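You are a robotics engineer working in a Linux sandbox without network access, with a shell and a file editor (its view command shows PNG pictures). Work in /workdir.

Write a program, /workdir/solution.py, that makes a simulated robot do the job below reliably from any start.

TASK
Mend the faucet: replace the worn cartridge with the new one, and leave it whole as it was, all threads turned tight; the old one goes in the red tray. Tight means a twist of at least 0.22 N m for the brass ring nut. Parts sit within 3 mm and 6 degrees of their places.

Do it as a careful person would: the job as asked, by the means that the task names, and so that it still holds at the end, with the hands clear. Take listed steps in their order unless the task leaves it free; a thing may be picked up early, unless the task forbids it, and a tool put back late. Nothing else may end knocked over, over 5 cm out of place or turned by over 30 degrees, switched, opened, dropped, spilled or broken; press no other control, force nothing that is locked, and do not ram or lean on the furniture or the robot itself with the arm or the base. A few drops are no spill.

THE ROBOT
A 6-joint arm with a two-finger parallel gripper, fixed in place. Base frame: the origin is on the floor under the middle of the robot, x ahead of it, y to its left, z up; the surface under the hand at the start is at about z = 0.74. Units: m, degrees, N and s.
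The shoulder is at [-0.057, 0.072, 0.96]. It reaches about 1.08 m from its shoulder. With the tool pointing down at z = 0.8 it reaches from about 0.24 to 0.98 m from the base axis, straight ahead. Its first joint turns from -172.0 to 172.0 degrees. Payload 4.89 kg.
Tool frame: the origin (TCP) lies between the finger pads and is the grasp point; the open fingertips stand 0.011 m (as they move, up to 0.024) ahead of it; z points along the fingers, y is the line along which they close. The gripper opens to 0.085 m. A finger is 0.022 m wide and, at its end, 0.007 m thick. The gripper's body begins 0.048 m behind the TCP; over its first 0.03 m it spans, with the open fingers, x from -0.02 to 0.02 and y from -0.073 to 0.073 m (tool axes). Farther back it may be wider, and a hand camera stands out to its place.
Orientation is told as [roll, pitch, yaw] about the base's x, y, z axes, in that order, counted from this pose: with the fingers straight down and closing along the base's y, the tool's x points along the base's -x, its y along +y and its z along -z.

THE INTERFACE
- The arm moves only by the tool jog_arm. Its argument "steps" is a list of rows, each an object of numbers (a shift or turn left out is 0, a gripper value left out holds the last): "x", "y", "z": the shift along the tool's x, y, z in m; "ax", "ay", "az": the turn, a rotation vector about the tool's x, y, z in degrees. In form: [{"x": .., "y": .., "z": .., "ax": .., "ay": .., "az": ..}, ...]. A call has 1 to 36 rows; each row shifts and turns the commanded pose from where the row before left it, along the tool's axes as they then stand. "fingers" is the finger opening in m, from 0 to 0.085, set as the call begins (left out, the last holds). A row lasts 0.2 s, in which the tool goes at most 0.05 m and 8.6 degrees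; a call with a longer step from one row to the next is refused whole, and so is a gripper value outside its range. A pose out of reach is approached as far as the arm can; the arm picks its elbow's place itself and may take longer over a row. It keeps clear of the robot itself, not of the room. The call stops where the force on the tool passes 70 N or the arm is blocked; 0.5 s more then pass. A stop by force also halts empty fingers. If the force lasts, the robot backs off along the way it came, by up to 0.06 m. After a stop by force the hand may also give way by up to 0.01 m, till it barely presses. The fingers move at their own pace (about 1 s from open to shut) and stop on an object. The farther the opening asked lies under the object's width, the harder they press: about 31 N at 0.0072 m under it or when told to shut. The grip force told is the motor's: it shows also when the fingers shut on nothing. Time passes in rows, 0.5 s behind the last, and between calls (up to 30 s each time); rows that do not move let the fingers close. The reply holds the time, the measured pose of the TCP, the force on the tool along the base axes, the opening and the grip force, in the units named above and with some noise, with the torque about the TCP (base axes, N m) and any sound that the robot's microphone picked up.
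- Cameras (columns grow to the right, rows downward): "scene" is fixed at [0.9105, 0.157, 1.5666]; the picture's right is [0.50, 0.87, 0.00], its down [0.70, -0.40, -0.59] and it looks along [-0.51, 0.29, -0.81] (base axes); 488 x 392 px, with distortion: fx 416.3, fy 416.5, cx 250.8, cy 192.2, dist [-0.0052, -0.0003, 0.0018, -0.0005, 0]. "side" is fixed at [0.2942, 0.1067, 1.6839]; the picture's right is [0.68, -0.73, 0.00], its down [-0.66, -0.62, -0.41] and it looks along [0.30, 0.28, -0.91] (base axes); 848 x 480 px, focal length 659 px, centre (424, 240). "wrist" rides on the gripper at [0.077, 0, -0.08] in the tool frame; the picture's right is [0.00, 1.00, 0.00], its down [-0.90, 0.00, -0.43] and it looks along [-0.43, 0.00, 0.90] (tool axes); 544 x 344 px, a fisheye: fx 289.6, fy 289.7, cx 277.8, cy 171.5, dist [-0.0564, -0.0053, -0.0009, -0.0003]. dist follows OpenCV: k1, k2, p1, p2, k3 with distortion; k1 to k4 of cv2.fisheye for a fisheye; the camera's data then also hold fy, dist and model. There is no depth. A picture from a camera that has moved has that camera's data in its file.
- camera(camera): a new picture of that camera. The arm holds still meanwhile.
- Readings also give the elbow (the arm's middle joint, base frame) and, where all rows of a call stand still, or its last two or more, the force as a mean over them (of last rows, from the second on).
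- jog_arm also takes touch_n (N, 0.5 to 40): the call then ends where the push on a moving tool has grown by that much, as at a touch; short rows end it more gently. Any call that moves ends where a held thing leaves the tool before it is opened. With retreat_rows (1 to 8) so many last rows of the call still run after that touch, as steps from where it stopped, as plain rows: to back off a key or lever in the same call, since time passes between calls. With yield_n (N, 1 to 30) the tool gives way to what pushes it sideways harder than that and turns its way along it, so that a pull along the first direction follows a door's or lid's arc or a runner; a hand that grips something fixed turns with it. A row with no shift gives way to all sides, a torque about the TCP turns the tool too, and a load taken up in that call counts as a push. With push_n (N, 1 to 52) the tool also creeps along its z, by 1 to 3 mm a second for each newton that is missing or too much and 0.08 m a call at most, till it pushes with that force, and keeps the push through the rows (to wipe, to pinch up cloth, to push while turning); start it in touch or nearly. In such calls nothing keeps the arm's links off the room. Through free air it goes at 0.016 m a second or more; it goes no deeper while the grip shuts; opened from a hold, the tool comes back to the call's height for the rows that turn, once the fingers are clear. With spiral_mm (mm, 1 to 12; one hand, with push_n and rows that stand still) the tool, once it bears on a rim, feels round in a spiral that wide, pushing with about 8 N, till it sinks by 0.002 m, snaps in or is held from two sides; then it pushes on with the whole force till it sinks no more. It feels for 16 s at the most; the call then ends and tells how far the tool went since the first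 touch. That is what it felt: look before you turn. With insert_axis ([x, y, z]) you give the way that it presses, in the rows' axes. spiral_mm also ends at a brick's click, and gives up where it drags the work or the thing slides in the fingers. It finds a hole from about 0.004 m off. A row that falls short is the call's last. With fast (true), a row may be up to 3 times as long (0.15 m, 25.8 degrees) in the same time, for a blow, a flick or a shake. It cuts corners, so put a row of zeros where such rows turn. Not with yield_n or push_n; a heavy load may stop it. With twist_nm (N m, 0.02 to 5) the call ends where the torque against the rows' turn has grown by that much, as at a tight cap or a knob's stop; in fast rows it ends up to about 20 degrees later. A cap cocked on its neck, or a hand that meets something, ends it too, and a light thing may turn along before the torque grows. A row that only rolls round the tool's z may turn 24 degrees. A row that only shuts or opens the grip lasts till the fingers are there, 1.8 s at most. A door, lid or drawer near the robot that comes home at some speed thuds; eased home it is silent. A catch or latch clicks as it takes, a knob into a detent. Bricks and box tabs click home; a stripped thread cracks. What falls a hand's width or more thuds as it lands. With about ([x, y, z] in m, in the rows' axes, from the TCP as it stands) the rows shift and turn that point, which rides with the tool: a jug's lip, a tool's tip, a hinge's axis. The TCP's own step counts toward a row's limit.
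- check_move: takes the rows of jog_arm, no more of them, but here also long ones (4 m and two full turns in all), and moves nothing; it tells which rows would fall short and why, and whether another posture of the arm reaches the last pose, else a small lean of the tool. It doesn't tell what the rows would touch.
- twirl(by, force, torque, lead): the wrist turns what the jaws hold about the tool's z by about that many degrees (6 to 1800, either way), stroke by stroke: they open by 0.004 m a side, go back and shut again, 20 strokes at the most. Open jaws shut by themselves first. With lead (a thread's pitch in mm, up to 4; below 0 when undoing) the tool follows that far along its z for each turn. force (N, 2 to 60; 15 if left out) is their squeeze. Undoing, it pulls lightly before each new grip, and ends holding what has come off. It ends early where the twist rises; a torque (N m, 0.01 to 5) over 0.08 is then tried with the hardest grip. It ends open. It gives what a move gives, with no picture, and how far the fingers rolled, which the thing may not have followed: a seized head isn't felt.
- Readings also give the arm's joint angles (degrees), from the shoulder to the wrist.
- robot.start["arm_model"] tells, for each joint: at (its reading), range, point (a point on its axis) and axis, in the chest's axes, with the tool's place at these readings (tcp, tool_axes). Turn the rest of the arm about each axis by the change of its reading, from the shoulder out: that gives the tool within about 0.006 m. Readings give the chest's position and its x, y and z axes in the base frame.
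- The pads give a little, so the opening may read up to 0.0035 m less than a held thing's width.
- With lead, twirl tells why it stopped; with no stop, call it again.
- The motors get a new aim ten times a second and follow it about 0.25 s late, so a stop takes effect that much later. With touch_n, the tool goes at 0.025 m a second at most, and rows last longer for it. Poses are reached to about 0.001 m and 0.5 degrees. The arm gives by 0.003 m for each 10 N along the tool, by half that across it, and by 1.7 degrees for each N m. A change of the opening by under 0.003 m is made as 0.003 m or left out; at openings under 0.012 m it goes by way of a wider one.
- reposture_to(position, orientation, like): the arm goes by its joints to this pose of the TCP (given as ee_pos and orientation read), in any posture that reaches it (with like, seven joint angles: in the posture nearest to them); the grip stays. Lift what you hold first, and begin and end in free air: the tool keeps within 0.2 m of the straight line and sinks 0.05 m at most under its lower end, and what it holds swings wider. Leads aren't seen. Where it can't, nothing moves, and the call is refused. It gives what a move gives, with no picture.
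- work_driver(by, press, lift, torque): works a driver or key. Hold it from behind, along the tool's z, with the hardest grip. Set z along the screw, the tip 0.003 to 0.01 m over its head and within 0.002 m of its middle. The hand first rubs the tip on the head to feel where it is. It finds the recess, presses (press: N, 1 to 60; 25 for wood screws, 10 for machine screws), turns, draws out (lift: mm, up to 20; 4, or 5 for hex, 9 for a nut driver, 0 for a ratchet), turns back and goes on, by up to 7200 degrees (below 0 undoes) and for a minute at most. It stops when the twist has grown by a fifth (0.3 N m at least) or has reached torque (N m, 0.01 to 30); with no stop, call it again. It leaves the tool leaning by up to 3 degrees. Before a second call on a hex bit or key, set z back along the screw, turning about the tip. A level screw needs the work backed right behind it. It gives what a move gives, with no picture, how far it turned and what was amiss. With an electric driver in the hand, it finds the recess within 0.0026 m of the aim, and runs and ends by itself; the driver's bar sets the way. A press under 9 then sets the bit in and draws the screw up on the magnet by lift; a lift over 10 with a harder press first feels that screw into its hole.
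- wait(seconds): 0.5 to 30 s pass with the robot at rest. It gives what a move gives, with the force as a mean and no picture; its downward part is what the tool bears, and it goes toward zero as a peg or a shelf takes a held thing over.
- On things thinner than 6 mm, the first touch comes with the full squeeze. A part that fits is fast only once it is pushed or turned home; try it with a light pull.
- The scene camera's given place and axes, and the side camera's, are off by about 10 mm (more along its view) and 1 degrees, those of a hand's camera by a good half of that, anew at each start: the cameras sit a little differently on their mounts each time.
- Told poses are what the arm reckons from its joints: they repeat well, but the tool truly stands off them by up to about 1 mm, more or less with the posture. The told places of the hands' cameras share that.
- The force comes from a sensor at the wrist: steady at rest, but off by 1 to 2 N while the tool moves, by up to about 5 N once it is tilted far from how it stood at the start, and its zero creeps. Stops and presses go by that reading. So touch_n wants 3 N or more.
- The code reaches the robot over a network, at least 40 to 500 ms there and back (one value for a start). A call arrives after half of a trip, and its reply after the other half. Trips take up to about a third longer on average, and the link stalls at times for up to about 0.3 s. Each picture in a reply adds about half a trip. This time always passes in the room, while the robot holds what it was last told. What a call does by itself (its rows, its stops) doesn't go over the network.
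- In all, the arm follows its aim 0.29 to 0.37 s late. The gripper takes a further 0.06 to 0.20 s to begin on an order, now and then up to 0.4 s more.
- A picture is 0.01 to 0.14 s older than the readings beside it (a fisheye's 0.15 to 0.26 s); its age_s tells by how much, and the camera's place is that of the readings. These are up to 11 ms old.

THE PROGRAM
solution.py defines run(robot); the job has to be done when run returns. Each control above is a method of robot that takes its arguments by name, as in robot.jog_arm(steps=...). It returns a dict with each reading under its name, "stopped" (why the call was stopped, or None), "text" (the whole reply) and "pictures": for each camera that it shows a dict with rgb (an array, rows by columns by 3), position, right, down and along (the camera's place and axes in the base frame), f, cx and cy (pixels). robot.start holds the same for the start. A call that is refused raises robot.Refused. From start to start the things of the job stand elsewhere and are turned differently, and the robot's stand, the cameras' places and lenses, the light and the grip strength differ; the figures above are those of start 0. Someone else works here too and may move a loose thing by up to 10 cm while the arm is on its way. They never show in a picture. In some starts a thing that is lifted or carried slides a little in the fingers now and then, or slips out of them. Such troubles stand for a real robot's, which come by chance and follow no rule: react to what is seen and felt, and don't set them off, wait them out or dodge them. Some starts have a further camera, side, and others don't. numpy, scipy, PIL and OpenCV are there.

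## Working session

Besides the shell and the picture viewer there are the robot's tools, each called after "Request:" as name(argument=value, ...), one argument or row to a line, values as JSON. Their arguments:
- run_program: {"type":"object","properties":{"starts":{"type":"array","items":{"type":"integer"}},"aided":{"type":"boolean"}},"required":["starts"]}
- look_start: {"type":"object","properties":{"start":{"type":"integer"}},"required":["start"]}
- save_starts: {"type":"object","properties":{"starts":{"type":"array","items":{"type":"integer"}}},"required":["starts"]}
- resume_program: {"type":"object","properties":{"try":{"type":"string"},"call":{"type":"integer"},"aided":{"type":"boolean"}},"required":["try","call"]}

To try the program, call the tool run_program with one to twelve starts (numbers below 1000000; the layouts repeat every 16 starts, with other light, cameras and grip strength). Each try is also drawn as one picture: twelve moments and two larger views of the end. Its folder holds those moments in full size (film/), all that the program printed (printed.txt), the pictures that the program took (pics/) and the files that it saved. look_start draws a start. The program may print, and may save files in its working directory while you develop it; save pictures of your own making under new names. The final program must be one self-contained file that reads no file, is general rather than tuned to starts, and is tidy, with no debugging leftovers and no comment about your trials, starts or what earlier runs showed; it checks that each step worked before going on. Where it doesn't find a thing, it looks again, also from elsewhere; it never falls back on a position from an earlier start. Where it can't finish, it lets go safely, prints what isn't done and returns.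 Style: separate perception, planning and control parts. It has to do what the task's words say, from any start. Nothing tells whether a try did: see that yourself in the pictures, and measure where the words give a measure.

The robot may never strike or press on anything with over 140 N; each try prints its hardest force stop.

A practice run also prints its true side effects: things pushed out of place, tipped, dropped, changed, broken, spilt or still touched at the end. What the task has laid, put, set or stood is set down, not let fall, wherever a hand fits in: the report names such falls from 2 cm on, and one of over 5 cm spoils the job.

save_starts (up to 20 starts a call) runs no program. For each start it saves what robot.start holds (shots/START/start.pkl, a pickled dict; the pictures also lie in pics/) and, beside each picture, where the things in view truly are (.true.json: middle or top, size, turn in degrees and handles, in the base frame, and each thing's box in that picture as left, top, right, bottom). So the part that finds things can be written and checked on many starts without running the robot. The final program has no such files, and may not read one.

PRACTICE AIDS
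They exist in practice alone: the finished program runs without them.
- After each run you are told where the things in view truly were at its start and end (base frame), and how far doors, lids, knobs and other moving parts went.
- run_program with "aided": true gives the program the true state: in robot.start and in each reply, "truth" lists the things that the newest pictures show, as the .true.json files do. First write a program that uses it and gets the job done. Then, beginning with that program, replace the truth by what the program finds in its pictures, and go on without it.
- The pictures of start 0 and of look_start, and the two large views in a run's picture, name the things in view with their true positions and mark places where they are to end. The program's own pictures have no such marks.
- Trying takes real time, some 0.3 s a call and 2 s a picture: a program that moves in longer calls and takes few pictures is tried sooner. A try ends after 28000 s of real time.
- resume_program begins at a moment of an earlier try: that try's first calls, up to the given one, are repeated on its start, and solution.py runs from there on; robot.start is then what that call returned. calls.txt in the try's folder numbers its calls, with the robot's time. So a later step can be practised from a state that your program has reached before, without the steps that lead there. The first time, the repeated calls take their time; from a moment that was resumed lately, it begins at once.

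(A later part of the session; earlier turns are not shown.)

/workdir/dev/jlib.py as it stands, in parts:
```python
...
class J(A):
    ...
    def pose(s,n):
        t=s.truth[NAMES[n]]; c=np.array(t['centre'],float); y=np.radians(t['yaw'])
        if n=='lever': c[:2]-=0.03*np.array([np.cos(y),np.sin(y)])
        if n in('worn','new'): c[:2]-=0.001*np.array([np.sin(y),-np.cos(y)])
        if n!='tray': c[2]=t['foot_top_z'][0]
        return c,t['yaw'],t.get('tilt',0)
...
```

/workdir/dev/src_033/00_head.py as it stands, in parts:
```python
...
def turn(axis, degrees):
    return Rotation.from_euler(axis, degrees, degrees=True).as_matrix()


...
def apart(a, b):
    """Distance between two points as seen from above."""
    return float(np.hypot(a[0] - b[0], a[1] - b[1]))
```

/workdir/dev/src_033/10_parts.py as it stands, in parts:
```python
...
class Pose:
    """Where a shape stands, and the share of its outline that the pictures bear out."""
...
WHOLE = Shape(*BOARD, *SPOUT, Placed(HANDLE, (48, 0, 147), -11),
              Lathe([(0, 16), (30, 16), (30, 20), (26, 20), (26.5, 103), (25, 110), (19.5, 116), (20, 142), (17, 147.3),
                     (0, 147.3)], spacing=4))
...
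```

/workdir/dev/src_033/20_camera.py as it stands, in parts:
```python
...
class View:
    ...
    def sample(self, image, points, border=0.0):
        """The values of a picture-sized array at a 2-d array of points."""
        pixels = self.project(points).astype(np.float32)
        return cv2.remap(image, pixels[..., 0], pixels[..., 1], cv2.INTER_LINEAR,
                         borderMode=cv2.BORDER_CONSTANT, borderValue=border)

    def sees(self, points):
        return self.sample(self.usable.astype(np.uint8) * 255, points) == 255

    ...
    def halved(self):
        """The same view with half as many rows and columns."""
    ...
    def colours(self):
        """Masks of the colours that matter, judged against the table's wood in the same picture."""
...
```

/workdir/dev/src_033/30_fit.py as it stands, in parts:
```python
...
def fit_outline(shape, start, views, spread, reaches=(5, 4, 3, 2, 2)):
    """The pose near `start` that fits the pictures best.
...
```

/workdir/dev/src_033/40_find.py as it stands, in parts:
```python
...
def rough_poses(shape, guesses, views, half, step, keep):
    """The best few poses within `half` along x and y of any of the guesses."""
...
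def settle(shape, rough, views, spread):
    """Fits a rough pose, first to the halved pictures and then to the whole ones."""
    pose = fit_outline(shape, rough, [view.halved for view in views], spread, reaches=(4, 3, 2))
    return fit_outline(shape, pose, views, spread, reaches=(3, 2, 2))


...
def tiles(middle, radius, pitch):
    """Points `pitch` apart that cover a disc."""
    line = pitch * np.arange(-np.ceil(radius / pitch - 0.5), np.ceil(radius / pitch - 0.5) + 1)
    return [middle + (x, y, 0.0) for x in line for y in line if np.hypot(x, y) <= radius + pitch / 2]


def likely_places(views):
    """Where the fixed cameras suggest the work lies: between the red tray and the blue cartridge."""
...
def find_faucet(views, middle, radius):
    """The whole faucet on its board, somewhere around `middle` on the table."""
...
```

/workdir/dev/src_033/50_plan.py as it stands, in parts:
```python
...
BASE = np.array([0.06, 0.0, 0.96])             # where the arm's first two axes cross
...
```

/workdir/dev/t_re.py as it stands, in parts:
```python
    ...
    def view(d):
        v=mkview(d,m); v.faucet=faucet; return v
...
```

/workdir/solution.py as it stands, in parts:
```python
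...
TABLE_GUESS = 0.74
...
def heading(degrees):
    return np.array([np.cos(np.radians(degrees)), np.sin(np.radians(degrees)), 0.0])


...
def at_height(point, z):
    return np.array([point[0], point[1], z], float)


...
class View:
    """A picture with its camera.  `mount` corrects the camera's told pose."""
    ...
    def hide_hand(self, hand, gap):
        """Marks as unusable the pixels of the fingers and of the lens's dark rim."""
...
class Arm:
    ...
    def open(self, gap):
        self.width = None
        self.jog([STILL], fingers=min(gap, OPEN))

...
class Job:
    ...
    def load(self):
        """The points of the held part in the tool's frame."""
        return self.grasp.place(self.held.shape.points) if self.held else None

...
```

```bash
cd /workdir; sed -n 172,184p runs/037_start98/printed.txt | cut -c1-260; echo; sed -n 148,157p runs/037_start89/printed.txt | cut -c1-260; sed -n 45,65p runs/037_start98/printed.txt | cut -c1-200
```

```text
 1077  > put_on dome [call 375]
 1086    - find_part dome 2 views [0.4665 0.5588 0.7561] 0.03 [0] => Pose([0.4664 0.5589 0.7406] yaw -0.6 tilt 0.1 sc 0.48)  
 1086    - inspect dome [0] => Pose([0.4664 0.5589 0.7406] yaw -0.6 tilt 0.1 sc 0.48) ERR [-0.6 -0.1  0.6] yaw -0.6 truetilt 0 
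 1086    - choose_grip dome -0.1817 [0] => Hand([0.4664 0.5588 0.7666] yaw 35.8 p 0) gap 0.073   
 1103    - reach dome Hand([0.4664 0.5588 0.7666] yaw 35.8 p 0) gap 0.073  => None  
 1124        * jog_arm stopped in row 17: the force on the tool changed by as much as was asked; the commanded pose now lies on the row's line, as far along as the tool got z 0.8533 gap 0.053 Tz -0.01
 1124    - lower Hand([0.587  0.5296 0.8498] yaw 36.1 p 0) => True at [0.5867 0.5295 0.8533] F 1.2 
 1124    - feel_home Hand([0.587  0.5296 0.8528] yaw 36.1 p 0) 0.018 0.009 (0, 0) => True  
 1127    - push 8 =>  at [0.5868 0.5296 0.8532] F 5.4 
 1136    TRUE moved chrome dome cover [0.467 0.559 0.755] -> [0.587 0.53  0.841] yaw 5.0 tilt 0
 1141    - inspect dome => Pose([0.5865 0.5301 0.8269] yaw -0.2 tilt 0.0 sc 0.49) ERR [-0.5  0.1  0.9] yaw -5.2 truetilt 0 
 1141  < put_on  => True  
 1141  > put_on lever [call 408]

  917    - inspect dome [0] => Pose([0.516  0.4349 0.7405] yaw 0.0 tilt 0.0 sc 0.47) ERR [ 0.  -0.1  0.5] yaw -10.0 truetilt 0 
  917    - choose_grip dome -0.1987 [0] => Hand([0.516  0.4349 0.7665] yaw 35.8 p 0) gap 0.073   
  928    - reach dome Hand([0.516  0.4349 0.7665] yaw 35.8 p 0) gap 0.073  => None  
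  947        * jog_arm stopped in row 17: the force on the tool changed by as much as was asked; the commanded pose now lies on the row's line, as far along as the tool got z 0.8513 gap 0.0536 Tz 0.01
  947    - lower Hand([0.6369 0.5303 0.8498] yaw 35.6 p 0) => True at [0.6369 0.5303 0.8513] F 0.2 
  947    - feel_home Hand([0.6369 0.5303 0.8528] yaw 35.6 p 0) 0.018 0.009 (0, 0) => True  
  950    - push 8 =>  at [0.637  0.5304 0.8511] F 3.7 
  959    TRUE moved chrome dome cover [0.516 0.435 0.755] -> [0.637 0.531 0.841] yaw 9.0 tilt 0
  963    - inspect dome => Pose([0.637  0.531  0.8266] yaw -0.1 tilt 0.0 sc 0.42) ERR [-0.  -0.   0.6] yaw -9.1 truetilt 0 
  963  < put_on  => True  
  385        * jog_arm heard: thud | stopped in row 4: the held thing left the tool z 0.8599 gap 0.0272 Tz 0.0
  385  ! take_off Mishap a part slipped out of the fingers
  392  - recover  => None  
  392  > take_off nut [call 118]
  393    TRUE moved brass ring nut [0.587 0.53  0.836] -> [0.441 0.338 0.748] yaw -14.0 tilt 180
  397    - find_part nut 2 views [0.4068 0.4489 0.7488] 0.03 [0] => None  
  397    - find_part nut 2 views [0.4068 0.4489 0.7488] 0.1 [0] => Pose([0.44   0.3387 0.7567] yaw 0.1 tilt 180.0 sc 0.49)  cpu 8
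  397    - inspect nut [0] => Pose([0.44   0.3387 0.7567] yaw 0.1 tilt 180.0 sc 0.49) TOPPLED true centre [0.441, 0.338, 0.748] yaw -14.0 tilt 180 z [0.74, 0.756] mine [0.44   0.3387 0.7487] cpu 9
  397  < take_off  => True  
  397  > discard worn cartridge [call 122]
  415    - inspect worn cartridge [0] => Pose([0.5869 0.5296 0.7992] yaw 0.4 tilt 0.0 sc 0.38) ERR [-0.1 -0.4  0.2] yaw 0.4 truetilt 0 
  415    - choose_grip worn cartridge None [0] => Hand([0.5869 0.5296 0.8782] yaw 0.4 p 0) gap 0.029   
  425    - reach worn cartridge Hand([0.5869 0.5296 0.8782] yaw 0.4 p 0) gap 0.029  => None  
  435    - find_tray 1 views => Pose([0.7415 0.3987 0.7407] yaw 165.6 tilt 0.1 sc 0.42)  
  445        * jog_arm stopped in row 11: the force on the tool changed by as much as was asked; the commanded pose now lies on the row's line, as far along as the tool got z 0.823 gap 0.0092 Tz 0.01
  445    - lower Hand([0.7309 0.3926 0.8188] yaw 0.3 p 0) => True at [0.7308 0.3931 0.823 ] F 1.0 
  451    - set_down Hand([0.7309 0.3926 0.8238] yaw 0.3 p 0) => True  
  459    - find_part worn cartridge 2 views [0.7312 0.3928 0.7841] 0.03 [0] => Pose([0.7311 0.3931 0.7444] yaw 1.6 tilt 0.1 sc 0.42)  
  459    - turn_cartridge Pose([0.7311 0.3931 0.7444] yaw 1.6 tilt 0.1 sc 0.42) 2 views False => Pose([0.7311 0.3931 0.7444] yaw 1.6 tilt 0.1 sc 0.50)  
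  459    - inspect worn cartridge [0] => Pose([0.7311 0.3931 0.7444] yaw 1.6 tilt 0.1 sc 0.42) ERR [0.1 0.1 0.4] yaw 1.6 truetilt 0 
  459  < discard  => True  
```

```bash
cd /workdir; cmp solution.py runs/036_start99/solution.py && echo "solution.py is the tested file"; python - <<'E'
import glob,os,re,cv2,numpy as np
s=''.join('C' if l.split()[3]=='camera' else 'T' if l.split()[3]=='twirl' else '.' for l in open('runs/036_start88/calls.txt'))
print(re.sub(r'\.{4,}',lambda m:'(%d)'%len(m.group()),s).replace('.C','c')[:90])
def nums(r): return [int(os.path.basename(f)[:3]) for f in sorted(glob.glob(f'runs/036_start{r}/pics/*_wrist.png'))]
print(nums(88)[:40])
rows=[]
n88,n89,n92=nums(88),nums(89),nums(92)
for run,ns in ((88,[n88[i] for i in (3,11,12,14,16)]),(88,[n88[i] for i in (20,24,28,31,33)]),(89,n89[-15:-10]),(92,n92[-8:-3])):
    ims=[]
    for n in ns:
        im=cv2.imread(f'runs/036_start{run}/pics/{n:03d}_wrist.png'); cv2.putText(im,f'{run}:{n}',(5,30),0,1.1,(0,255,255),2); ims.append(im)
    rows.append(np.hstack(ims))
cv2.imwrite('tmp/m.png',cv2.resize(np.vstack(rows),None,fx=0.68,fy=0.68,interpolation=cv2.INTER_AREA))
E
```

```text
solution.py is the tested file
CCcccccccccc.cccccccccc.cccccccccc.cccc.ccc(7)C(7)Cc.ccc(7)C(7)Cc.ccccccc(5)T...T(8)C(7)Cc
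[0, 4, 7, 10, 12, 14, 17, 19, 22, 24, 27, 31, 33, 36, 38, 40, 43, 45, 48, 50, 53, 57, 59, 62, 64, 66, 69, 71, 73, 76, 78, 82, 84, 86, 89, 93, 95, 98, 107, 116]
```

View /workdir/tmp/m.png

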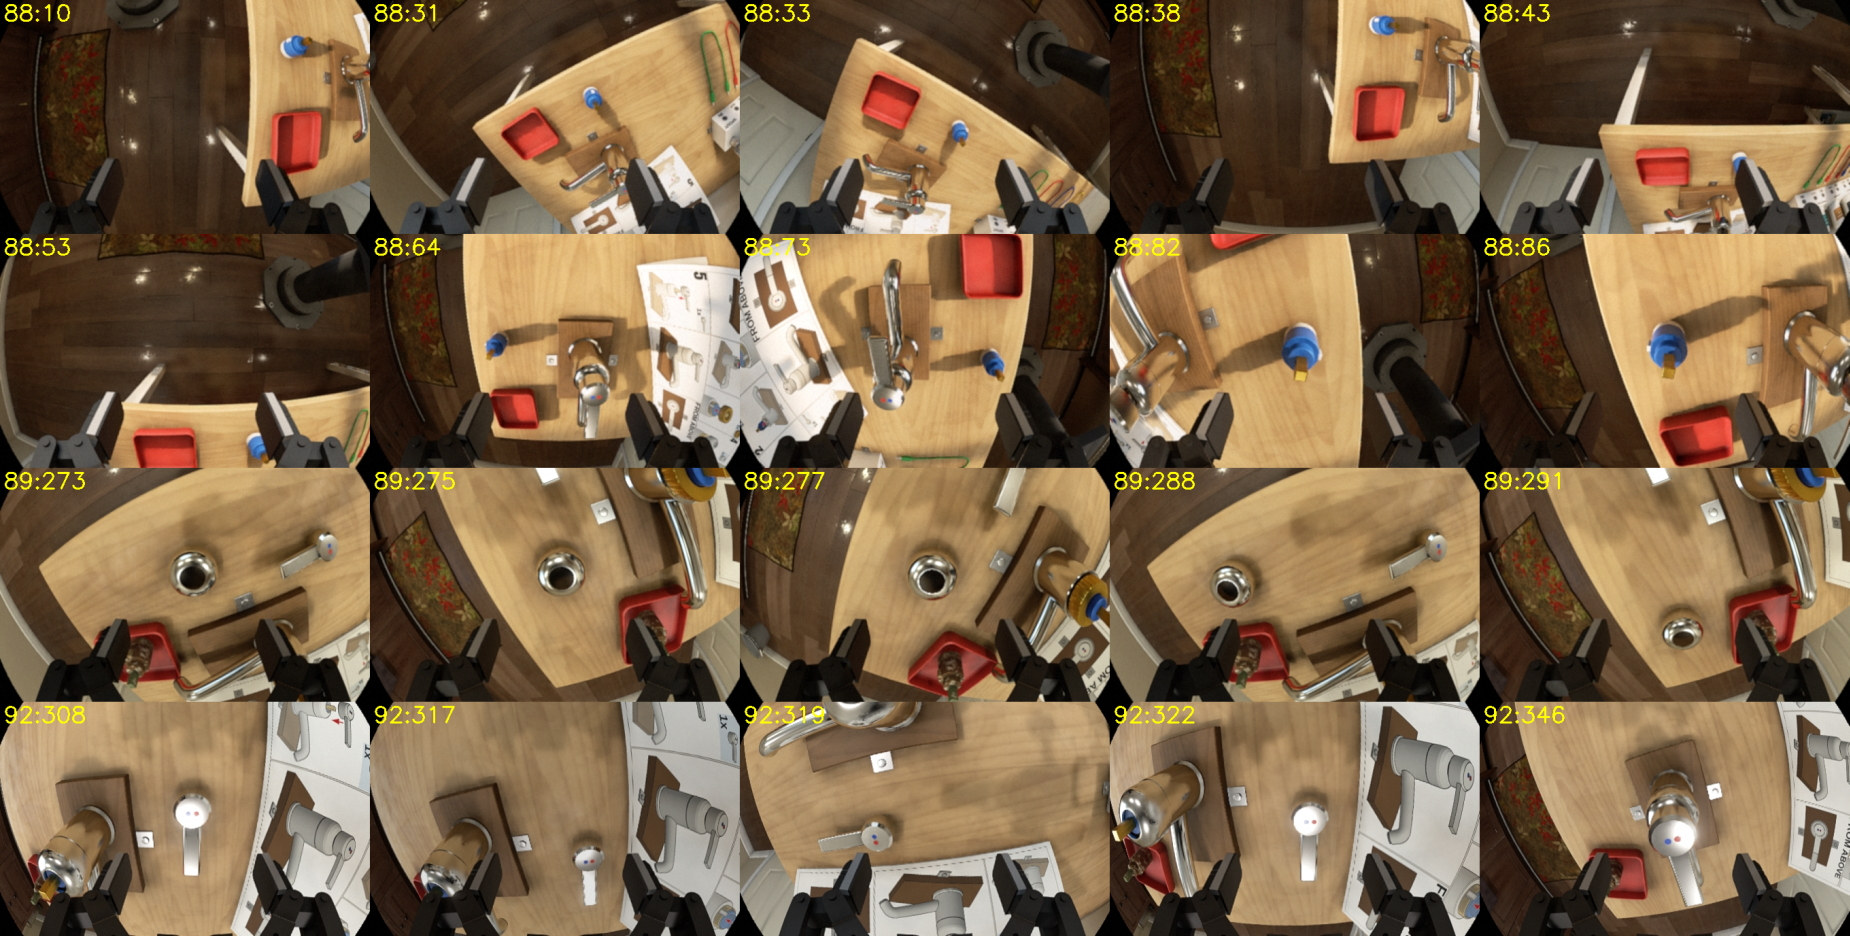

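```bash
cd /workdir; sed -n 1,83p src/40_find.py; cat src/30_fit.py; grep -n "def aimed_at" -A14 src/50_plan.py; ls runs/036_start88/pics | head -12; cat > dev/t_88.py <<'E'
import sys,json,glob; sys.path.insert(0,'/workdir')
from solution import *
from PIL import Image
np.set_printoptions(precision=3,suppress=True)
def pic(run,n,cam='wrist'):
    b=f'/workdir/runs/{run}/pics/{n:03d}_{cam}'
    p=json.load(open(b+'.json')); p['rgb']=np.array(Image.open(b+'.png').convert('RGB')); return p
def wview(p):
    v=View(p)
    C=np.array([[0,1,0],[-0.9027,0,-0.4302],[-0.4302,0,0.9027]]).T
    T=v.told_axes@C.T; tcp=v.position-T@np.array([0.077,0,-0.08])
    class H: position=tcp; axes=T
    v.hide_hand(H,0.085); return v
if __name__=='__main__':
    run='036_start88'
    places=likely_places([View(pic(run,1,'scene')),View(pic(run,2,'side'))])
    places+=[at_height(BASE + 0.7 * heading(angle), TABLE_GUESS) for angle in (50, 30, 70, 10, -10)]
    print(places)
    for place,ns in zip(places,((4,7),(31,33),(57,59))):
        f=find_faucet([wview(pic(run,n)) for n in ns],place,0.22); print(place,f.position,f.yaw,f.score)
E
python dev/t_88.py
```

```text
# ---------------------------------------------------------------- perception: finding things

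FAINTLY_SEEN, WELL_SEEN, CLEARLY_SEEN = 0.18, 0.25, 0.33
RESTING, LEANING = (5, 5, 0.3, 0.2, 0.2, 5), (4, 4, 4, 8, 8, 8)


def colour_share(shape, pose, views, colour):
    """How much of the shape's silhouette has this colour."""
    masks = [view.silhouette(pose.place(shape.points[::5])) & view.usable for view in views]
    return sum(view.colours[colour][mask].sum() for view, mask in zip(views, masks)) / max(np.sum(masks), 50)


def is_bare(view, points):
    """Whether the picture shows nothing but wood within these points of the table."""
    patch = view.silhouette(points) & view.usable
    return (patch & ~view.colours["wood"]).sum() <= 0.12 * patch.sum()


def large_patches(mask, least_cells):
    labels, _ = ndimage.label(mask)
    return mask & (np.bincount(labels.ravel())[labels] > least_cells)


def colour_blobs(view, colour, least_area, grid, z):
    """The middles of the patches of a colour that are no mere lines, largest first."""
    mask = view.sample((view.colours[colour] & view.usable).astype(np.uint8), grid.points(z)) > 0
    labels, count = ndimage.label(ndimage.binary_opening(mask, iterations=max(1, round(0.008 / grid.cell))))
    areas = ndimage.sum(mask, labels, np.arange(1, count + 1)) * grid.cell ** 2
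    return [grid.point(*ndimage.center_of_mass(labels == k + 1)[::-1], z) for k in np.argsort(-areas) if areas[k] > least_area]


def rough_poses(shape, guesses, views, half, step, keep):
    """The best few poses within `half` along x and y of any of the guesses."""
    line = np.arange(-half, half + step / 2, step)
    shifts = np.array([(x, y, 0.0) for x in line for y in line])
    hits = []
    for guess in guesses:
        scores = sweep(shape, guess, shifts, views)
        hits.append(Pose(guess.position + shifts[scores.argmax()], guess.axes, scores.max()))
    kept = []
    for hit in sorted(hits, key=lambda pose: -pose.score):
        if len(kept) < keep and all(np.abs(hit.place(shape.points[::50]) - other.place(shape.points[::50])).max() > 0.012
                                    for other in kept):
            kept.append(hit)
    return kept


def settle(shape, rough, views, spread):
    """Fits a rough pose, first to the halved pictures and then to the whole ones."""
    pose = fit_outline(shape, rough, [view.halved for view in views], spread, reaches=(4, 3, 2))
    return fit_outline(shape, pose, views, spread, reaches=(3, 2, 2))


def best(poses):
    return max(poses, key=lambda pose: pose.score, default=None)


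def tiles(middle, radius, pitch):
    """Points `pitch` apart that cover a disc."""
    line = pitch * np.arange(-np.ceil(radius / pitch - 0.5), np.ceil(radius / pitch - 0.5) + 1)
    return [middle + (x, y, 0.0) for x in line for y in line if np.hypot(x, y) <= radius + pitch / 2]


def likely_places(views):
    """Where the fixed cameras suggest the work lies: between the red tray and the blue cartridge."""
    grid, places = Grid((0.5, 0.0), 0.6, 1.0, 0.004), []
    for view in views:
        for tray in colour_blobs(view, "red", 0.005, grid, TABLE_GUESS + 0.015):
            blue = [spot for spot in colour_blobs(view, "blue", 0.0005, grid, TABLE_GUESS + 0.03) if apart(spot, tray) < 0.55]
            places.append(at_height(np.mean([tray] + blue[:1], 0), TABLE_GUESS))
    return places


def find_faucet(views, middle, radius):
    """The whole faucet on its board, somewhere around `middle` on the table."""
    small = [view.halved.halved for view in views]
    guesses = [Pose(spot, turn("z", yaw)) for spot in tiles(middle, radius, 0.12) for yaw in range(0, 360, 8)]
    roughs = [fit_outline(WHOLE, rough, small, (8, 8, 3, 0.3, 0.3, 5), reaches=(3, 2))
              for rough in rough_poses(WHOLE, guesses, small, 0.06, 0.006, 10)]
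    return best(settle(WHOLE, rough, views, (5, 5, 3, 0.3, 0.3, 3)) for rough in roughs)



# ---------------------------------------------------------------- perception: outlines

def drawn_outline(view, shape, pose):
    """The outline's points in the room, their pixels, and its normals in the picture."""
    points, tangents = shape.outline(pose.local(view.position))
    points = pose.place(points)
    if view.faucet is not None:
        start = view.faucet.local(points)
        path = start[:, None] + unit(view.faucet.local(view.position) - start)[:, None] * np.arange(0.003, 0.15, 0.008)[:, None]
        free = ~BODY.inside(path).any(1)
        points, tangents = points[free], tangents[free]
    pixels = view.project(points)
    along = unit(view.project(points + 0.0005 * tangents @ pose.axes.T) - pixels)
    return points, pixels, along[:, ::-1] * (1, -1)


def sweep(shape, pose, shifts, views):
    """A rough outline score of the shape for each of these small shifts from its pose."""
    total, count = np.zeros(len(shifts)), np.zeros(len(shifts))
    for view in views:
        _, pixels, normals = drawn_outline(view, shape, pose)
        pixels, normals = pixels[::2], normals[::2]
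        middle = pose.place(shape.middle)
        spots = np.round(pixels + (view.project(middle + shifts) - view.project(middle))[:, None]).astype(int)
        column, row = np.clip(spots[..., 0], 0, view.rgb.shape[1] - 1), np.clip(spots[..., 1], 0, view.rgb.shape[0] - 1)
        bins = np.round(np.arctan2(normals[:, 1], normals[:, 0]) / np.pi * EDGE_BINS).astype(int) % EDGE_BINS
        usable = view.usable[row, column]
        total += (view.broad_edges[bins, row, column] * view.trust[row, column] * usable).sum(1)
        count += 0.2 * len(pixels) + 0.8 * usable.sum(1) + 3
    return total / np.maximum(count, 1)


def nearest_edges(view, shape, pose, reach):
    """For each usable outline point: the point, its normal, and the offset and strength of the picture's edge near it."""
    points, pixels, normals = drawn_outline(view, shape, pose)
    usable = view.sees(points[None])[0] if len(points) else []
    points, pixels, normals = points[usable], pixels[usable], normals[usable]
    if not len(points):
        return points, normals, np.zeros(0), np.zeros(0)
    offsets = np.arange(-reach - 0.5, reach + 0.75, 0.5)
    edge = view.edge_across(pixels[:, None] + offsets[:, None] * normals[:, None], normals[:, None])
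    before, here, after = edge[:, :-2], edge[:, 1:-1], edge[:, 2:]
    strength = here / (here + EDGE_CONTRAST) * ((here >= before) & (here > after))
    pick = np.arange(len(points)), (strength * np.exp(-0.5 * (offsets[1:-1] / reach) ** 2)).argmax(1)
    offset = offsets[1:-1][pick[1]] + 0.25 * np.clip(
        (after - before)[pick] / np.maximum((2 * here - before - after)[pick], 1e-9), -1, 1)
    return points, normals, offset, strength[pick] * view.sample(view.trust, points[None])[0]


def outline_score(shape, pose, views, counted=None):
    """How well the pictures bear out the outline, or those of its points that `counted` picks."""
    found = [nearest_edges(view, shape, pose, 2.0) for view in views]
    points, offset, strength = (np.concatenate([f[k] for f in found]) for k in (0, 2, 3))
    support = strength * np.exp(-0.5 * offset ** 2)
    if counted:
        support = support[counted(pose.local(points))]
    return float(support.sum() / max(len(support), 50))


def fit_outline(shape, start, views, spread, reaches=(5, 4, 3, 2, 2)):
    """The pose near `start` that fits the pictures best.

    `spread` tells how far it may be off: along (mm) and about (degrees) x, y and z.
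    """
    pivot = start.place(shape.middle)
    basis = np.diag(np.append(np.array(spread[:3]) / 1000, np.radians(spread[3:])))
    amounts = np.zeros(6)
    for reach in reaches:
        pose = start.moved(basis @ amounts, pivot)
        slopes, misses, weights = [], [], []
        for view in views:
            points, normals, offset, strength = nearest_edges(view, shape, pose, reach)
            shifted = [points + step[:3] + np.cross(step[3:], points - pivot) for step in 0.01 * basis.T]
            slopes.append(((view.project(shifted) - view.project(points)) * normals).sum(-1).T / 0.01)
            misses.append(offset)
            weights.append(strength ** 2)
        slopes, misses, weights = np.concatenate(slopes), np.concatenate(misses), np.concatenate(weights)
        step = np.zeros(6)
        for _ in range(4):
            trust = 0.5 * weights / (1 + ((misses - slopes @ step) / (0.35 * reach)) ** 2)
            step = np.linalg.solve((slopes.T * trust) @ slopes + np.eye(6), (slopes.T * trust) @ misses - amounts)
        amounts += step
    pose = start.moved(basis @ amounts, pivot)
    pose.score = outline_score(shape, pose, views)
    return pose

56:def aimed_at(target, distance, yaw, pitch=0.0):
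57-    """The hand's pose that has the target in the middle of its picture."""
58-    axes = Hand(target, yaw, pitch).axes
59-    return Hand(target - axes @ (CAMERA_PLACE + distance * CAMERA_SIGHT), yaw, pitch)
60-
61-
62-def viewpoint(point, yaw, height, table):
63-    """The hand's pose for a look at the table at this point: above it, or leaning towards it where that is too far."""
64-    spot = at_height(point, table.z)
65-    poses = [Hand(spot + height * UP, yaw)] + [aimed_at(spot, height + 0.11, yaw, pitch) for pitch in (-10, 20, -20, 40, -30, 60)]
66-    return next((hand for hand in poses if reachable(hand, table)), poses[0])
67-
68-
69-def hand_boxes(gap):
70-    """The hand as boxes in the tool's frame: from and to in x, the same in y, and the front in z."""
000_scene.json
000_scene.png
000_side.json
000_side.png
000_wrist.json
000_wrist.png
001_scene.json
001_scene.png
002_side.json
002_side.png
004_wrist.json
004_wrist.png
[array([0.616, 0.459, 0.74 ]), array([0.6 , 0.47, 0.74]), array([0.51 , 0.536, 0.74 ]), array([0.666, 0.35 , 0.74 ]), array([0.299, 0.658, 0.74 ]), array([0.749, 0.122, 0.74 ]), array([ 0.749, -0.122,  0.74 ])]
[0.616 0.459 0.74 ] [0.723 0.369 0.745] -179.94631941724975 0.2773920437356124
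[0.6  0.47 0.74] [0.698 0.376 0.732] 179.86319619903287 0.2659718013157819
[0.51  0.536 0.74 ] [0.537 0.632 0.741] -0.0991331830400518 0.38165416296643884
```

```bash
cd /workdir; python - <<'E'
import cv2,numpy as np
P='runs/036_start88/pics/'
ims=[cv2.resize(cv2.imread(P+f+'.png'),(544,344)) for f in ('001_scene','002_side','004_wrist','007_wrist','057_wrist','059_wrist')]
cv2.imwrite('tmp/m.png',np.vstack([np.hstack(ims[:3]),np.hstack(ims[3:])]))
E
```

```text
(no output)
```

View /workdir/tmp/m.png

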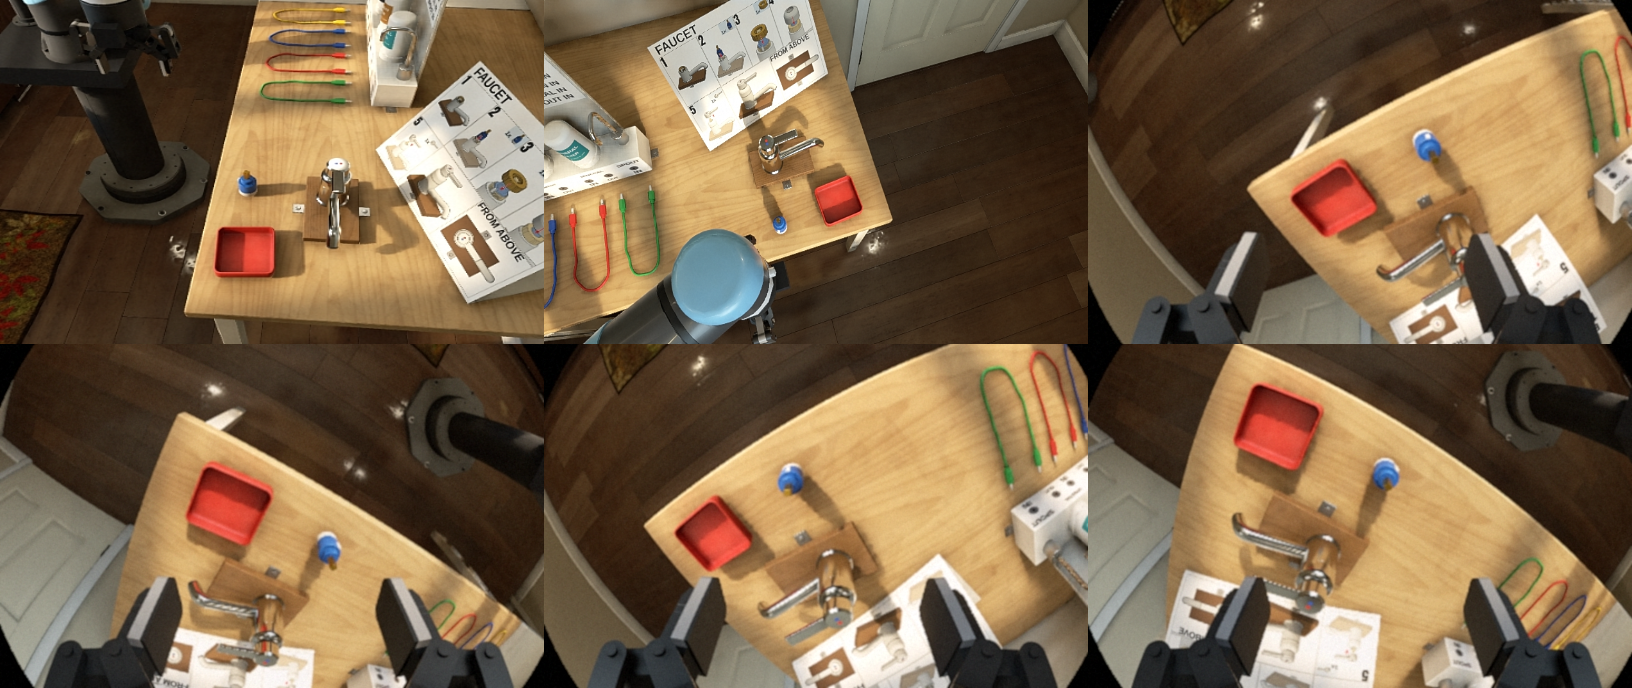

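```bash
cd /workdir; nproc; cat > dev/t_spot.py <<'E'
import os; os.environ['OMP_NUM_THREADS']='1'; os.environ['OPENBLAS_NUM_THREADS']='1'
import sys; sys.path.insert(0,'/workdir/dev')
from t_88 import *
import time
from multiprocessing import Pool
cv2.setNumThreads(1)
def one(run):
    P=f'/workdir/runs/{run}/pics/'
    fixed=[View(pic(run,int(os.path.basename(f)[:3]),os.path.basename(f)[4:-4])) for f in sorted(glob.glob(P+'00[12]_s*.png'))]
    ns=[int(os.path.basename(f)[:3]) for f in sorted(glob.glob(P+'*_wrist.png'))][1:3]
    places=likely_places(fixed)+[at_height(BASE + 0.7 * heading(50), TABLE_GUESS)]
    vs=[wview(pic(run,n)) for n in ns]
    t=time.time(); f=find_faucet(vs,places[0],0.22)
    return f'{run} n={len(places)-1} d={apart(places[0],f.position):.3f} {f.position} yaw {f.yaw:.0f} score {f.score:.3f} ({time.time()-t:.0f}s)'
if __name__=='__main__':
    runs=[os.path.basename(d) for d in sorted(glob.glob('/workdir/runs/0[23]*_start*')) if int(os.path.basename(d)[:3]) in (29,30,33,35,36)]
    with Pool(os.cpu_count()) as p:
        for l in p.imap(one,runs): print(l,flush=True)
E
timeout 560 python dev/t_spot.py
```

```text
2
029_start47 n=2 d=0.016 [0.537 0.631 0.739] yaw 1 score 0.463 (13s)
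029_start48 n=2 d=0.223 [0.489 0.479 0.74 ] yaw 1 score 0.435 (13s)
029_start49 n=2 d=0.134 [0.642 0.628 0.738] yaw 1 score 0.404 (13s)
029_start50 n=2 d=0.063 [0.582 0.526 0.73 ] yaw 0 score 0.402 (12s)
029_start51 n=2 d=0.117 [0.586 0.53  0.743] yaw 0 score 0.464 (12s)
029_start52 n=2 d=0.119 [0.634 0.582 0.741] yaw -1 score 0.414 (13s)
029_start53 n=2 d=0.111 [0.638 0.527 0.736] yaw 0 score 0.402 (13s)
029_start54 n=2 d=0.088 [0.543 0.527 0.743] yaw 1 score 0.369 (13s)
029_start55 n=2 d=0.064 [0.591 0.677 0.737] yaw 0 score 0.383 (13s)
029_start56 n=2 d=0.171 [0.546 0.627 0.739] yaw -1 score 0.367 (13s)
029_start57 n=2 d=0.014 [0.633 0.528 0.744] yaw 1 score 0.407 (13s)
029_start58 n=2 d=0.099 [0.483 0.53  0.743] yaw 1 score 0.392 (13s)
030_start59 n=2 d=0.130 [0.489 0.53  0.749] yaw 2 score 0.372 (13s)
030_start60 n=2 d=0.172 [0.682 0.48  0.738] yaw 0 score 0.473 (13s)
030_start61 n=2 d=0.121 [0.485 0.533 0.741] yaw 0 score 0.401 (13s)
030_start62 n=2 d=0.134 [0.581 0.581 0.737] yaw 1 score 0.362 (13s)
030_start63 n=2 d=0.007 [0.535 0.633 0.739] yaw -0 score 0.451 (13s)
030_start64 n=2 d=0.088 [0.486 0.481 0.731] yaw -0 score 0.406 (13s)
030_start65 n=2 d=0.138 [0.628 0.622 0.736] yaw 1 score 0.324 (14s)
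030_start66 n=2 d=0.066 [0.589 0.529 0.739] yaw -0 score 0.419 (13s)
030_start67 n=2 d=0.120 [0.591 0.532 0.73 ] yaw 0 score 0.404 (14s)
030_start68 n=2 d=0.111 [0.638 0.581 0.738] yaw -0 score 0.479 (13s)
030_start69 n=2 d=0.107 [0.636 0.53  0.743] yaw -0 score 0.467 (13s)
030_start70 n=2 d=0.099 [0.529 0.536 0.746] yaw 1 score 0.404 (13s)
033_start71 n=2 d=0.223 [0.587 0.677 0.743] yaw 0 score 0.376 (13s)
033_start72 n=2 d=0.167 [0.538 0.633 0.741] yaw -0 score 0.456 (13s)
033_start73 n=2 d=0.019 [0.647 0.531 0.739] yaw 0 score 0.337 (13s)
033_start74 n=2 d=0.129 [0.48  0.53  0.748] yaw 0 score 0.363 (13s)
033_start78 n=2 d=0.134 [0.586 0.582 0.742] yaw -0 score 0.499 (13s)
035_start75 n=2 d=0.113 [0.488 0.533 0.746] yaw 1 score 0.437 (14s)
035_start76 n=2 d=0.190 [0.685 0.476 0.747] yaw 1 score 0.464 (14s)
035_start77 n=2 d=0.146 [0.484 0.528 0.736] yaw 1 score 0.467 (14s)
035_start79 n=2 d=0.013 [0.54  0.632 0.746] yaw 1 score 0.407 (14s)
035_start80 n=2 d=0.223 [0.484 0.48  0.738] yaw 0 score 0.514 (14s)
035_start81 n=2 d=0.121 [0.637 0.632 0.743] yaw 0 score 0.456 (13s)
035_start82 n=2 d=0.086 [0.583 0.531 0.745] yaw 0 score 0.477 (14s)
035_start83 n=2 d=0.143 [0.588 0.532 0.736] yaw 0 score 0.461 (13s)
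035_start84 n=2 d=0.112 [0.637 0.58  0.745] yaw -1 score 0.472 (13s)
035_start85 n=2 d=0.202 [0.642 0.533 0.743] yaw 0 score 0.368 (14s)
035_start86 n=2 d=0.114 [0.545 0.532 0.749] yaw 0 score 0.374 (14s)
035_start87 n=2 d=0.069 [0.585 0.681 0.735] yaw 0 score 0.424 (14s)
036_start88 n=2 d=0.141 [0.723 0.369 0.745] yaw -180 score 0.277 (14s)
036_start89 n=2 d=0.028 [0.633 0.531 0.738] yaw -0 score 0.360 (14s)
036_start90 n=2 d=0.197 [0.481 0.527 0.737] yaw 2 score 0.373 (13s)
036_start91 n=2 d=0.105 [0.483 0.525 0.74 ] yaw 0 score 0.337 (13s)
036_start92 n=2 d=0.030 [0.684 0.481 0.739] yaw 1 score 0.369 (13s)
036_start93 n=2 d=0.131 [0.484 0.532 0.743] yaw -0 score 0.499 (13s)
036_start94 n=2 d=0.157 [0.584 0.58  0.742] yaw -0 score 0.373 (13s)
036_start95 n=2 d=0.011 [0.535 0.629 0.748] yaw 1 score 0.442 (12s)
036_start96 n=2 d=0.227 [0.487 0.479 0.732] yaw -0 score 0.495 (12s)
036_start97 n=2 d=0.116 [0.63  0.619 0.739] yaw 3 score 0.298 (12s)
036_start98 n=2 d=0.049 [0.588 0.531 0.738] yaw 0 score 0.474 (12s)
036_start99 n=2 d=0.106 [0.589 0.532 0.744] yaw 0 score 0.370 (12s)
```

```bash
cd /workdir; sed -n 119,126p src/20_camera.py; grep -n "^BOARD" -A4 src/10_parts.py; cat > dev/t_spot2.py <<'E'
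import os; os.environ['OMP_NUM_THREADS']='1'; os.environ['OPENBLAS_NUM_THREADS']='1'
import sys; sys.path.insert(0,'/workdir/dev')
from t_88 import *
import pickle
from multiprocessing import Pool
cv2.setNumThreads(1)
def share(pose,views):
    ring=pose.place([[(0.11*heading(a))+(0.0,0,0) for a in range(0,360,5)]])
    return np.mean([v.sample(v.colours['wood'].astype(np.float32),ring)[v.sees(ring)].sum()/max(v.sees(ring).sum(),10) for v in views])
def one(a):
    run,k=a
    P=f'/workdir/runs/{run}/pics/'
    fixed=[View(pic(run,int(os.path.basename(f)[:3]),os.path.basename(f)[4:-4])) for f in sorted(glob.glob(P+'00[12]_s*.png'))]
    ns=[int(os.path.basename(f)[:3]) for f in sorted(glob.glob(P+'*_wrist.png'))][1+10*k:3+10*k]
    places=likely_places(fixed)+[at_height(BASE + 0.7 * heading(50), TABLE_GUESS)]
    views=[wview(pic(run,n)) for n in ns]
    small = [view.halved.halved for view in views]
    guesses = [Pose(spot, turn("z", yaw)) for spot in tiles(places[k], 0.22, 0.12) for yaw in range(0, 360, 8)]
    roughs = [fit_outline(WHOLE, rough, small, (8, 8, 3, 0.3, 0.3, 5), reaches=(3, 2)) for rough in rough_poses(WHOLE, guesses, small, 0.06, 0.006, 30)]
    fits=[settle(WHOLE, rough, views, (5, 5, 3, 0.3, 0.3, 3)) for rough in roughs]
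    top=sorted(range(len(fits)),key=lambda i:-fits[i].score)
    out=[];seen=[]
    for i in top:
        f=fits[i]
        if all(apart(f.position,s)>0.04 for s in seen) and len(seen)<3:
            seen.append(f.position); out.append(f'#{i} ({f.position[0]:.2f},{f.position[1]:.2f}) y{f.yaw:.0f} s{f.score:.2f} w{share(f,views):.2f}')
    return f'{run[-2:]}: '+' | '.join(out)
if __name__=='__main__':
    runs=[('036_start88',0),('036_start88',1),('036_start88',2)]+[(os.path.basename(d),0) for d in sorted(glob.glob('/workdir/runs/03[356]_start*')) if '88' not in d]
    with Pool(2) as p:
        for l in p.imap(one,runs): print(l,flush=True)
E
timeout 570 python dev/t_spot2.py
```

```text
        masks = {"red": (redness > 0.4) & (yellowness < 0.1),
                 "blue": (redness < -0.4) & (yellowness < -0.7),
                 "green": (redness < -0.42) & (yellowness > -0.25),
                 "brass": (yellowness > 0.2) & (np.abs(redness - 0.08) < 0.32),
                 "wood": (np.abs(redness) < 0.11) & (np.abs(yellowness) < 0.2) & (light > -1.1)}
        return {**masks, "other": ~(ndimage.binary_dilation(masks["red"] | masks["green"], iterations=2) | masks["wood"])}

    @cached_property
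176:BOARD = (Placed(Block((170, 100, 16.4), spacing=5), (26, 0, 8.2)),
177-         *[Placed(Block((24, 22, 2), spacing=4), (26, y, 1)) for y in (-61, 61)])
178-SPOUT = (Placed(rod(10.5, 105), (18, 0, 47), 76.5), Placed(rod(9, 38), (120, 0, 71), 133))
179-TRUNK = Lathe([(0, 16), (30, 16), (30, 20), (26, 20), (26, 86), (20, 86), (20, 97), (0, 97)], spacing=4)
180-
--
193:BOARD_TOP, TRAY_FLOOR = 0.016, 0.004
194-ASKEW, FALLEN = 6, 30
195-
196-
197-@dataclass(eq=False)
88: #29 (0.54,0.63) y-0 s0.39 w0.80 | #0 (0.72,0.37) y-180 s0.28 w0.40 | #10 (0.33,0.34) y-1 s0.20 w0.46
88: #22 (0.54,0.63) y-0 s0.39 w0.78 | #0 (0.70,0.38) y180 s0.27 w0.47 | #14 (0.43,0.20) y-171 s0.21 w0.30
88: #2 (0.54,0.63) y-0 s0.38 w0.83 | #18 (0.66,0.45) y180 s0.23 w0.59 | #19 (0.62,0.73) y-169 s0.21 w0.53
71: #1 (0.59,0.68) y0 s0.38 w0.93 | #15 (0.63,0.68) y180 s0.26 w0.90 | #28 (0.83,0.43) y179 s0.18 w0.74
72: #0 (0.54,0.63) y-0 s0.46 w0.93 | #9 (0.69,0.38) y180 s0.29 w0.61 | #24 (0.63,0.35) y-0 s0.20 w0.74
73: #10 (0.65,0.54) y-1 s0.35 w0.81 | #15 (0.70,0.67) y-3 s0.25 w0.33 | #7 (0.76,0.67) y177 s0.23 w0.47
74: #2 (0.48,0.53) y0 s0.36 w0.91 | #26 (0.58,0.62) y-170 s0.24 w0.79 | #11 (0.49,0.61) y-13 s0.21 w0.73
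78: #17 (0.59,0.58) y-0 s0.50 w0.92 | #19 (0.46,0.20) y177 s0.22 w0.45 | #24 (0.75,0.34) y-176 s0.20 w0.69
75: #1 (0.49,0.53) y1 s0.44 w0.81 | #8 (0.54,0.53) y-179 s0.24 w0.70 | #11 (0.57,0.49) y-164 s0.20 w0.66
76: #1 (0.69,0.48) y1 s0.46 w0.89 | #21 (0.71,0.52) y-30 s0.21 w0.83 | #11 (0.91,0.24) y-180 s0.21 w0.66
77: #2 (0.48,0.53) y1 s0.47 w0.94 | #8 (0.63,0.28) y-178 s0.23 w0.72 | #21 (0.54,0.52) y177 s0.22 w0.83
79: #2 (0.54,0.63) y1 s0.41 w0.81 | #27 (0.44,0.76) y-6 s0.22 w0.82 | #12 (0.64,0.64) y-172 s0.21 w0.68
80: #1 (0.48,0.48) y0 s0.51 w0.86 | #26 (0.54,0.48) y-180 s0.30 w0.84 | #15 (0.51,0.51) y-20 s0.21 w0.74
81: #3 (0.64,0.63) y0 s0.46 w0.84 | #14 (0.69,0.63) y-180 s0.28 w0.71 | #19 (0.78,0.41) y-179 s0.20 w0.73
82: #8 (0.58,0.53) y0 s0.48 w0.92 | #26 (0.64,0.53) y-180 s0.32 w0.84 | #13 (0.44,0.20) y-176 s0.22 w0.84
83: #2 (0.59,0.53) y0 s0.46 w0.84 | #29 (0.64,0.53) y175 s0.21 w0.74 | #20 (0.48,0.17) y172 s0.21 w0.52
84: #0 (0.64,0.58) y-1 s0.47 w0.94 | #7 (0.69,0.58) y177 s0.22 w0.83 | #10 (0.48,0.23) y-164 s0.21 w0.75
85: #2 (0.64,0.53) y0 s0.37 w0.90 | #24 (0.69,0.53) y176 s0.21 w0.87 | #15 (0.64,0.28) y7 s0.17 w0.85
86: #0 (0.54,0.53) y0 s0.37 w0.89 | #10 (0.60,0.53) y180 s0.23 w0.87 | #26 (0.40,0.16) y164 s0.20 w0.54
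87: #1 (0.59,0.68) y0 s0.42 w0.88 | #19 (0.64,0.68) y180 s0.27 w0.84 | #12 (0.43,0.43) y8 s0.17 w0.86
89: #2 (0.63,0.53) y-0 s0.36 w0.84 | #22 (0.65,0.58) y-9 s0.21 w0.64 | #14 (0.73,0.60) y-172 s0.19 w0.46
90: #0 (0.48,0.53) y2 s0.37 w0.82 | #12 (0.54,0.63) y-175 s0.23 w0.58 | #17 (0.58,0.63) y-177 s0.20 w0.69
91: #0 (0.48,0.52) y0 s0.34 w0.84 | #17 (0.41,0.18) y179 s0.20 w0.60 | #6 (0.35,0.24) y-0 s0.17 w0.75
92: #2 (0.68,0.48) y1 s0.37 w0.90 | #24 (0.52,0.21) y-180 s0.25 w0.74 | #17 (0.74,0.48) y-179 s0.23 w0.81
93: #7 (0.48,0.53) y-0 s0.50 w0.98 | #18 (0.54,0.53) y180 s0.34 w0.90 | #20 (0.36,0.15) y173 s0.20 w0.54
94: #16 (0.58,0.58) y-0 s0.37 w0.96 | #11 (0.74,0.33) y-180 s0.26 w0.76 | #22 (0.64,0.58) y179 s0.26 w0.92
95: #0 (0.53,0.63) y1 s0.44 w0.82 | #24 (0.61,0.88) y3 s0.26 w0.63 | #17 (0.41,0.86) y-4 s0.22 w0.60
96: #1 (0.49,0.48) y-0 s0.50 w0.79 | #24 (0.55,0.47) y176 s0.21 w0.81 | #13 (0.50,0.20) y-1 s0.21 w0.79
97: #2 (0.63,0.62) y3 s0.30 w0.82 | #11 (0.68,0.62) y180 s0.23 w0.73 | #29 (0.43,0.35) y-17 s0.16 w0.82
98: #2 (0.59,0.53) y0 s0.47 w0.91 | #26 (0.42,0.67) y9 s0.24 w0.79 | #21 (0.64,0.64) y-173 s0.21 w0.58
99: #1 (0.59,0.53) y0 s0.37 w0.86 | #26 (0.67,0.65) y-163 s0.23 w0.66 | #21 (0.64,0.53) y179 s0.21 w0.73
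```

```bash
cd /workdir; sed -i 's/rough_poses(WHOLE, guesses, small, 0.06, 0.006, 10)\]/rough_poses(WHOLE, guesses, small, 0.06, 0.006, 60)]/' src/40_find.py; ./mk.sh final; diff solution.py dev/solution_033.py; python dev/t_88.py; sed -i 's/in (29,30,33,35,36)/in (29,30)/' dev/t_spot.py; timeout 480 python dev/t_spot.py
```

```text
1765 solution.py
731c731
<               for rough in rough_poses(WHOLE, guesses, small, 0.06, 0.006, 60)]
---
>               for rough in rough_poses(WHOLE, guesses, small, 0.06, 0.006, 10)]
[array([0.616, 0.459, 0.74 ]), array([0.6 , 0.47, 0.74]), array([0.51 , 0.536, 0.74 ]), array([0.666, 0.35 , 0.74 ]), array([0.299, 0.658, 0.74 ]), array([0.749, 0.122, 0.74 ]), array([ 0.749, -0.122,  0.74 ])]
[0.616 0.459 0.74 ] [0.537 0.633 0.742] -0.24673638707070356 0.3942624314658431
[0.6  0.47 0.74] [0.538 0.632 0.742] -0.3353737548379094 0.3949684232668917
[0.51  0.536 0.74 ] [0.537 0.632 0.741] -0.0991331830400518 0.38165416296643884
029_start47 n=2 d=0.016 [0.537 0.631 0.739] yaw 1 score 0.463 (16s)
029_start48 n=2 d=0.223 [0.489 0.479 0.74 ] yaw 1 score 0.435 (16s)
029_start49 n=2 d=0.134 [0.642 0.628 0.738] yaw 1 score 0.404 (17s)
029_start50 n=2 d=0.063 [0.582 0.526 0.73 ] yaw 0 score 0.402 (17s)
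029_start51 n=2 d=0.117 [0.586 0.53  0.743] yaw 0 score 0.464 (17s)
029_start52 n=2 d=0.119 [0.634 0.582 0.741] yaw -1 score 0.414 (17s)
029_start53 n=2 d=0.111 [0.638 0.527 0.736] yaw 0 score 0.402 (16s)
029_start54 n=2 d=0.088 [0.543 0.527 0.743] yaw 1 score 0.369 (17s)
029_start55 n=2 d=0.064 [0.591 0.677 0.737] yaw 0 score 0.383 (16s)
029_start56 n=2 d=0.171 [0.546 0.627 0.739] yaw -1 score 0.367 (16s)
029_start57 n=2 d=0.014 [0.633 0.528 0.744] yaw 1 score 0.407 (17s)
029_start58 n=2 d=0.099 [0.483 0.53  0.743] yaw 1 score 0.392 (16s)
030_start59 n=2 d=0.130 [0.489 0.53  0.749] yaw 2 score 0.372 (16s)
030_start60 n=2 d=0.172 [0.682 0.48  0.738] yaw 0 score 0.473 (16s)
030_start61 n=2 d=0.121 [0.485 0.533 0.741] yaw 0 score 0.401 (16s)
030_start62 n=2 d=0.134 [0.581 0.581 0.737] yaw 1 score 0.362 (16s)
030_start63 n=2 d=0.007 [0.535 0.633 0.739] yaw -0 score 0.451 (17s)
030_start64 n=2 d=0.088 [0.486 0.481 0.731] yaw -0 score 0.406 (16s)
030_start65 n=2 d=0.138 [0.628 0.622 0.736] yaw 1 score 0.324 (17s)
030_start66 n=2 d=0.066 [0.589 0.529 0.739] yaw -0 score 0.419 (16s)
030_start67 n=2 d=0.120 [0.591 0.532 0.73 ] yaw 0 score 0.404 (16s)
030_start68 n=2 d=0.111 [0.638 0.581 0.738] yaw -0 score 0.479 (17s)
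030_start69 n=2 d=0.107 [0.636 0.53  0.743] yaw -0 score 0.467 (17s)
030_start70 n=2 d=0.099 [0.529 0.536 0.746] yaw 1 score 0.404 (16s)
```

```bash
cd /workdir; cp solution.py dev/solution_038.py
```

```text
(no output)
```

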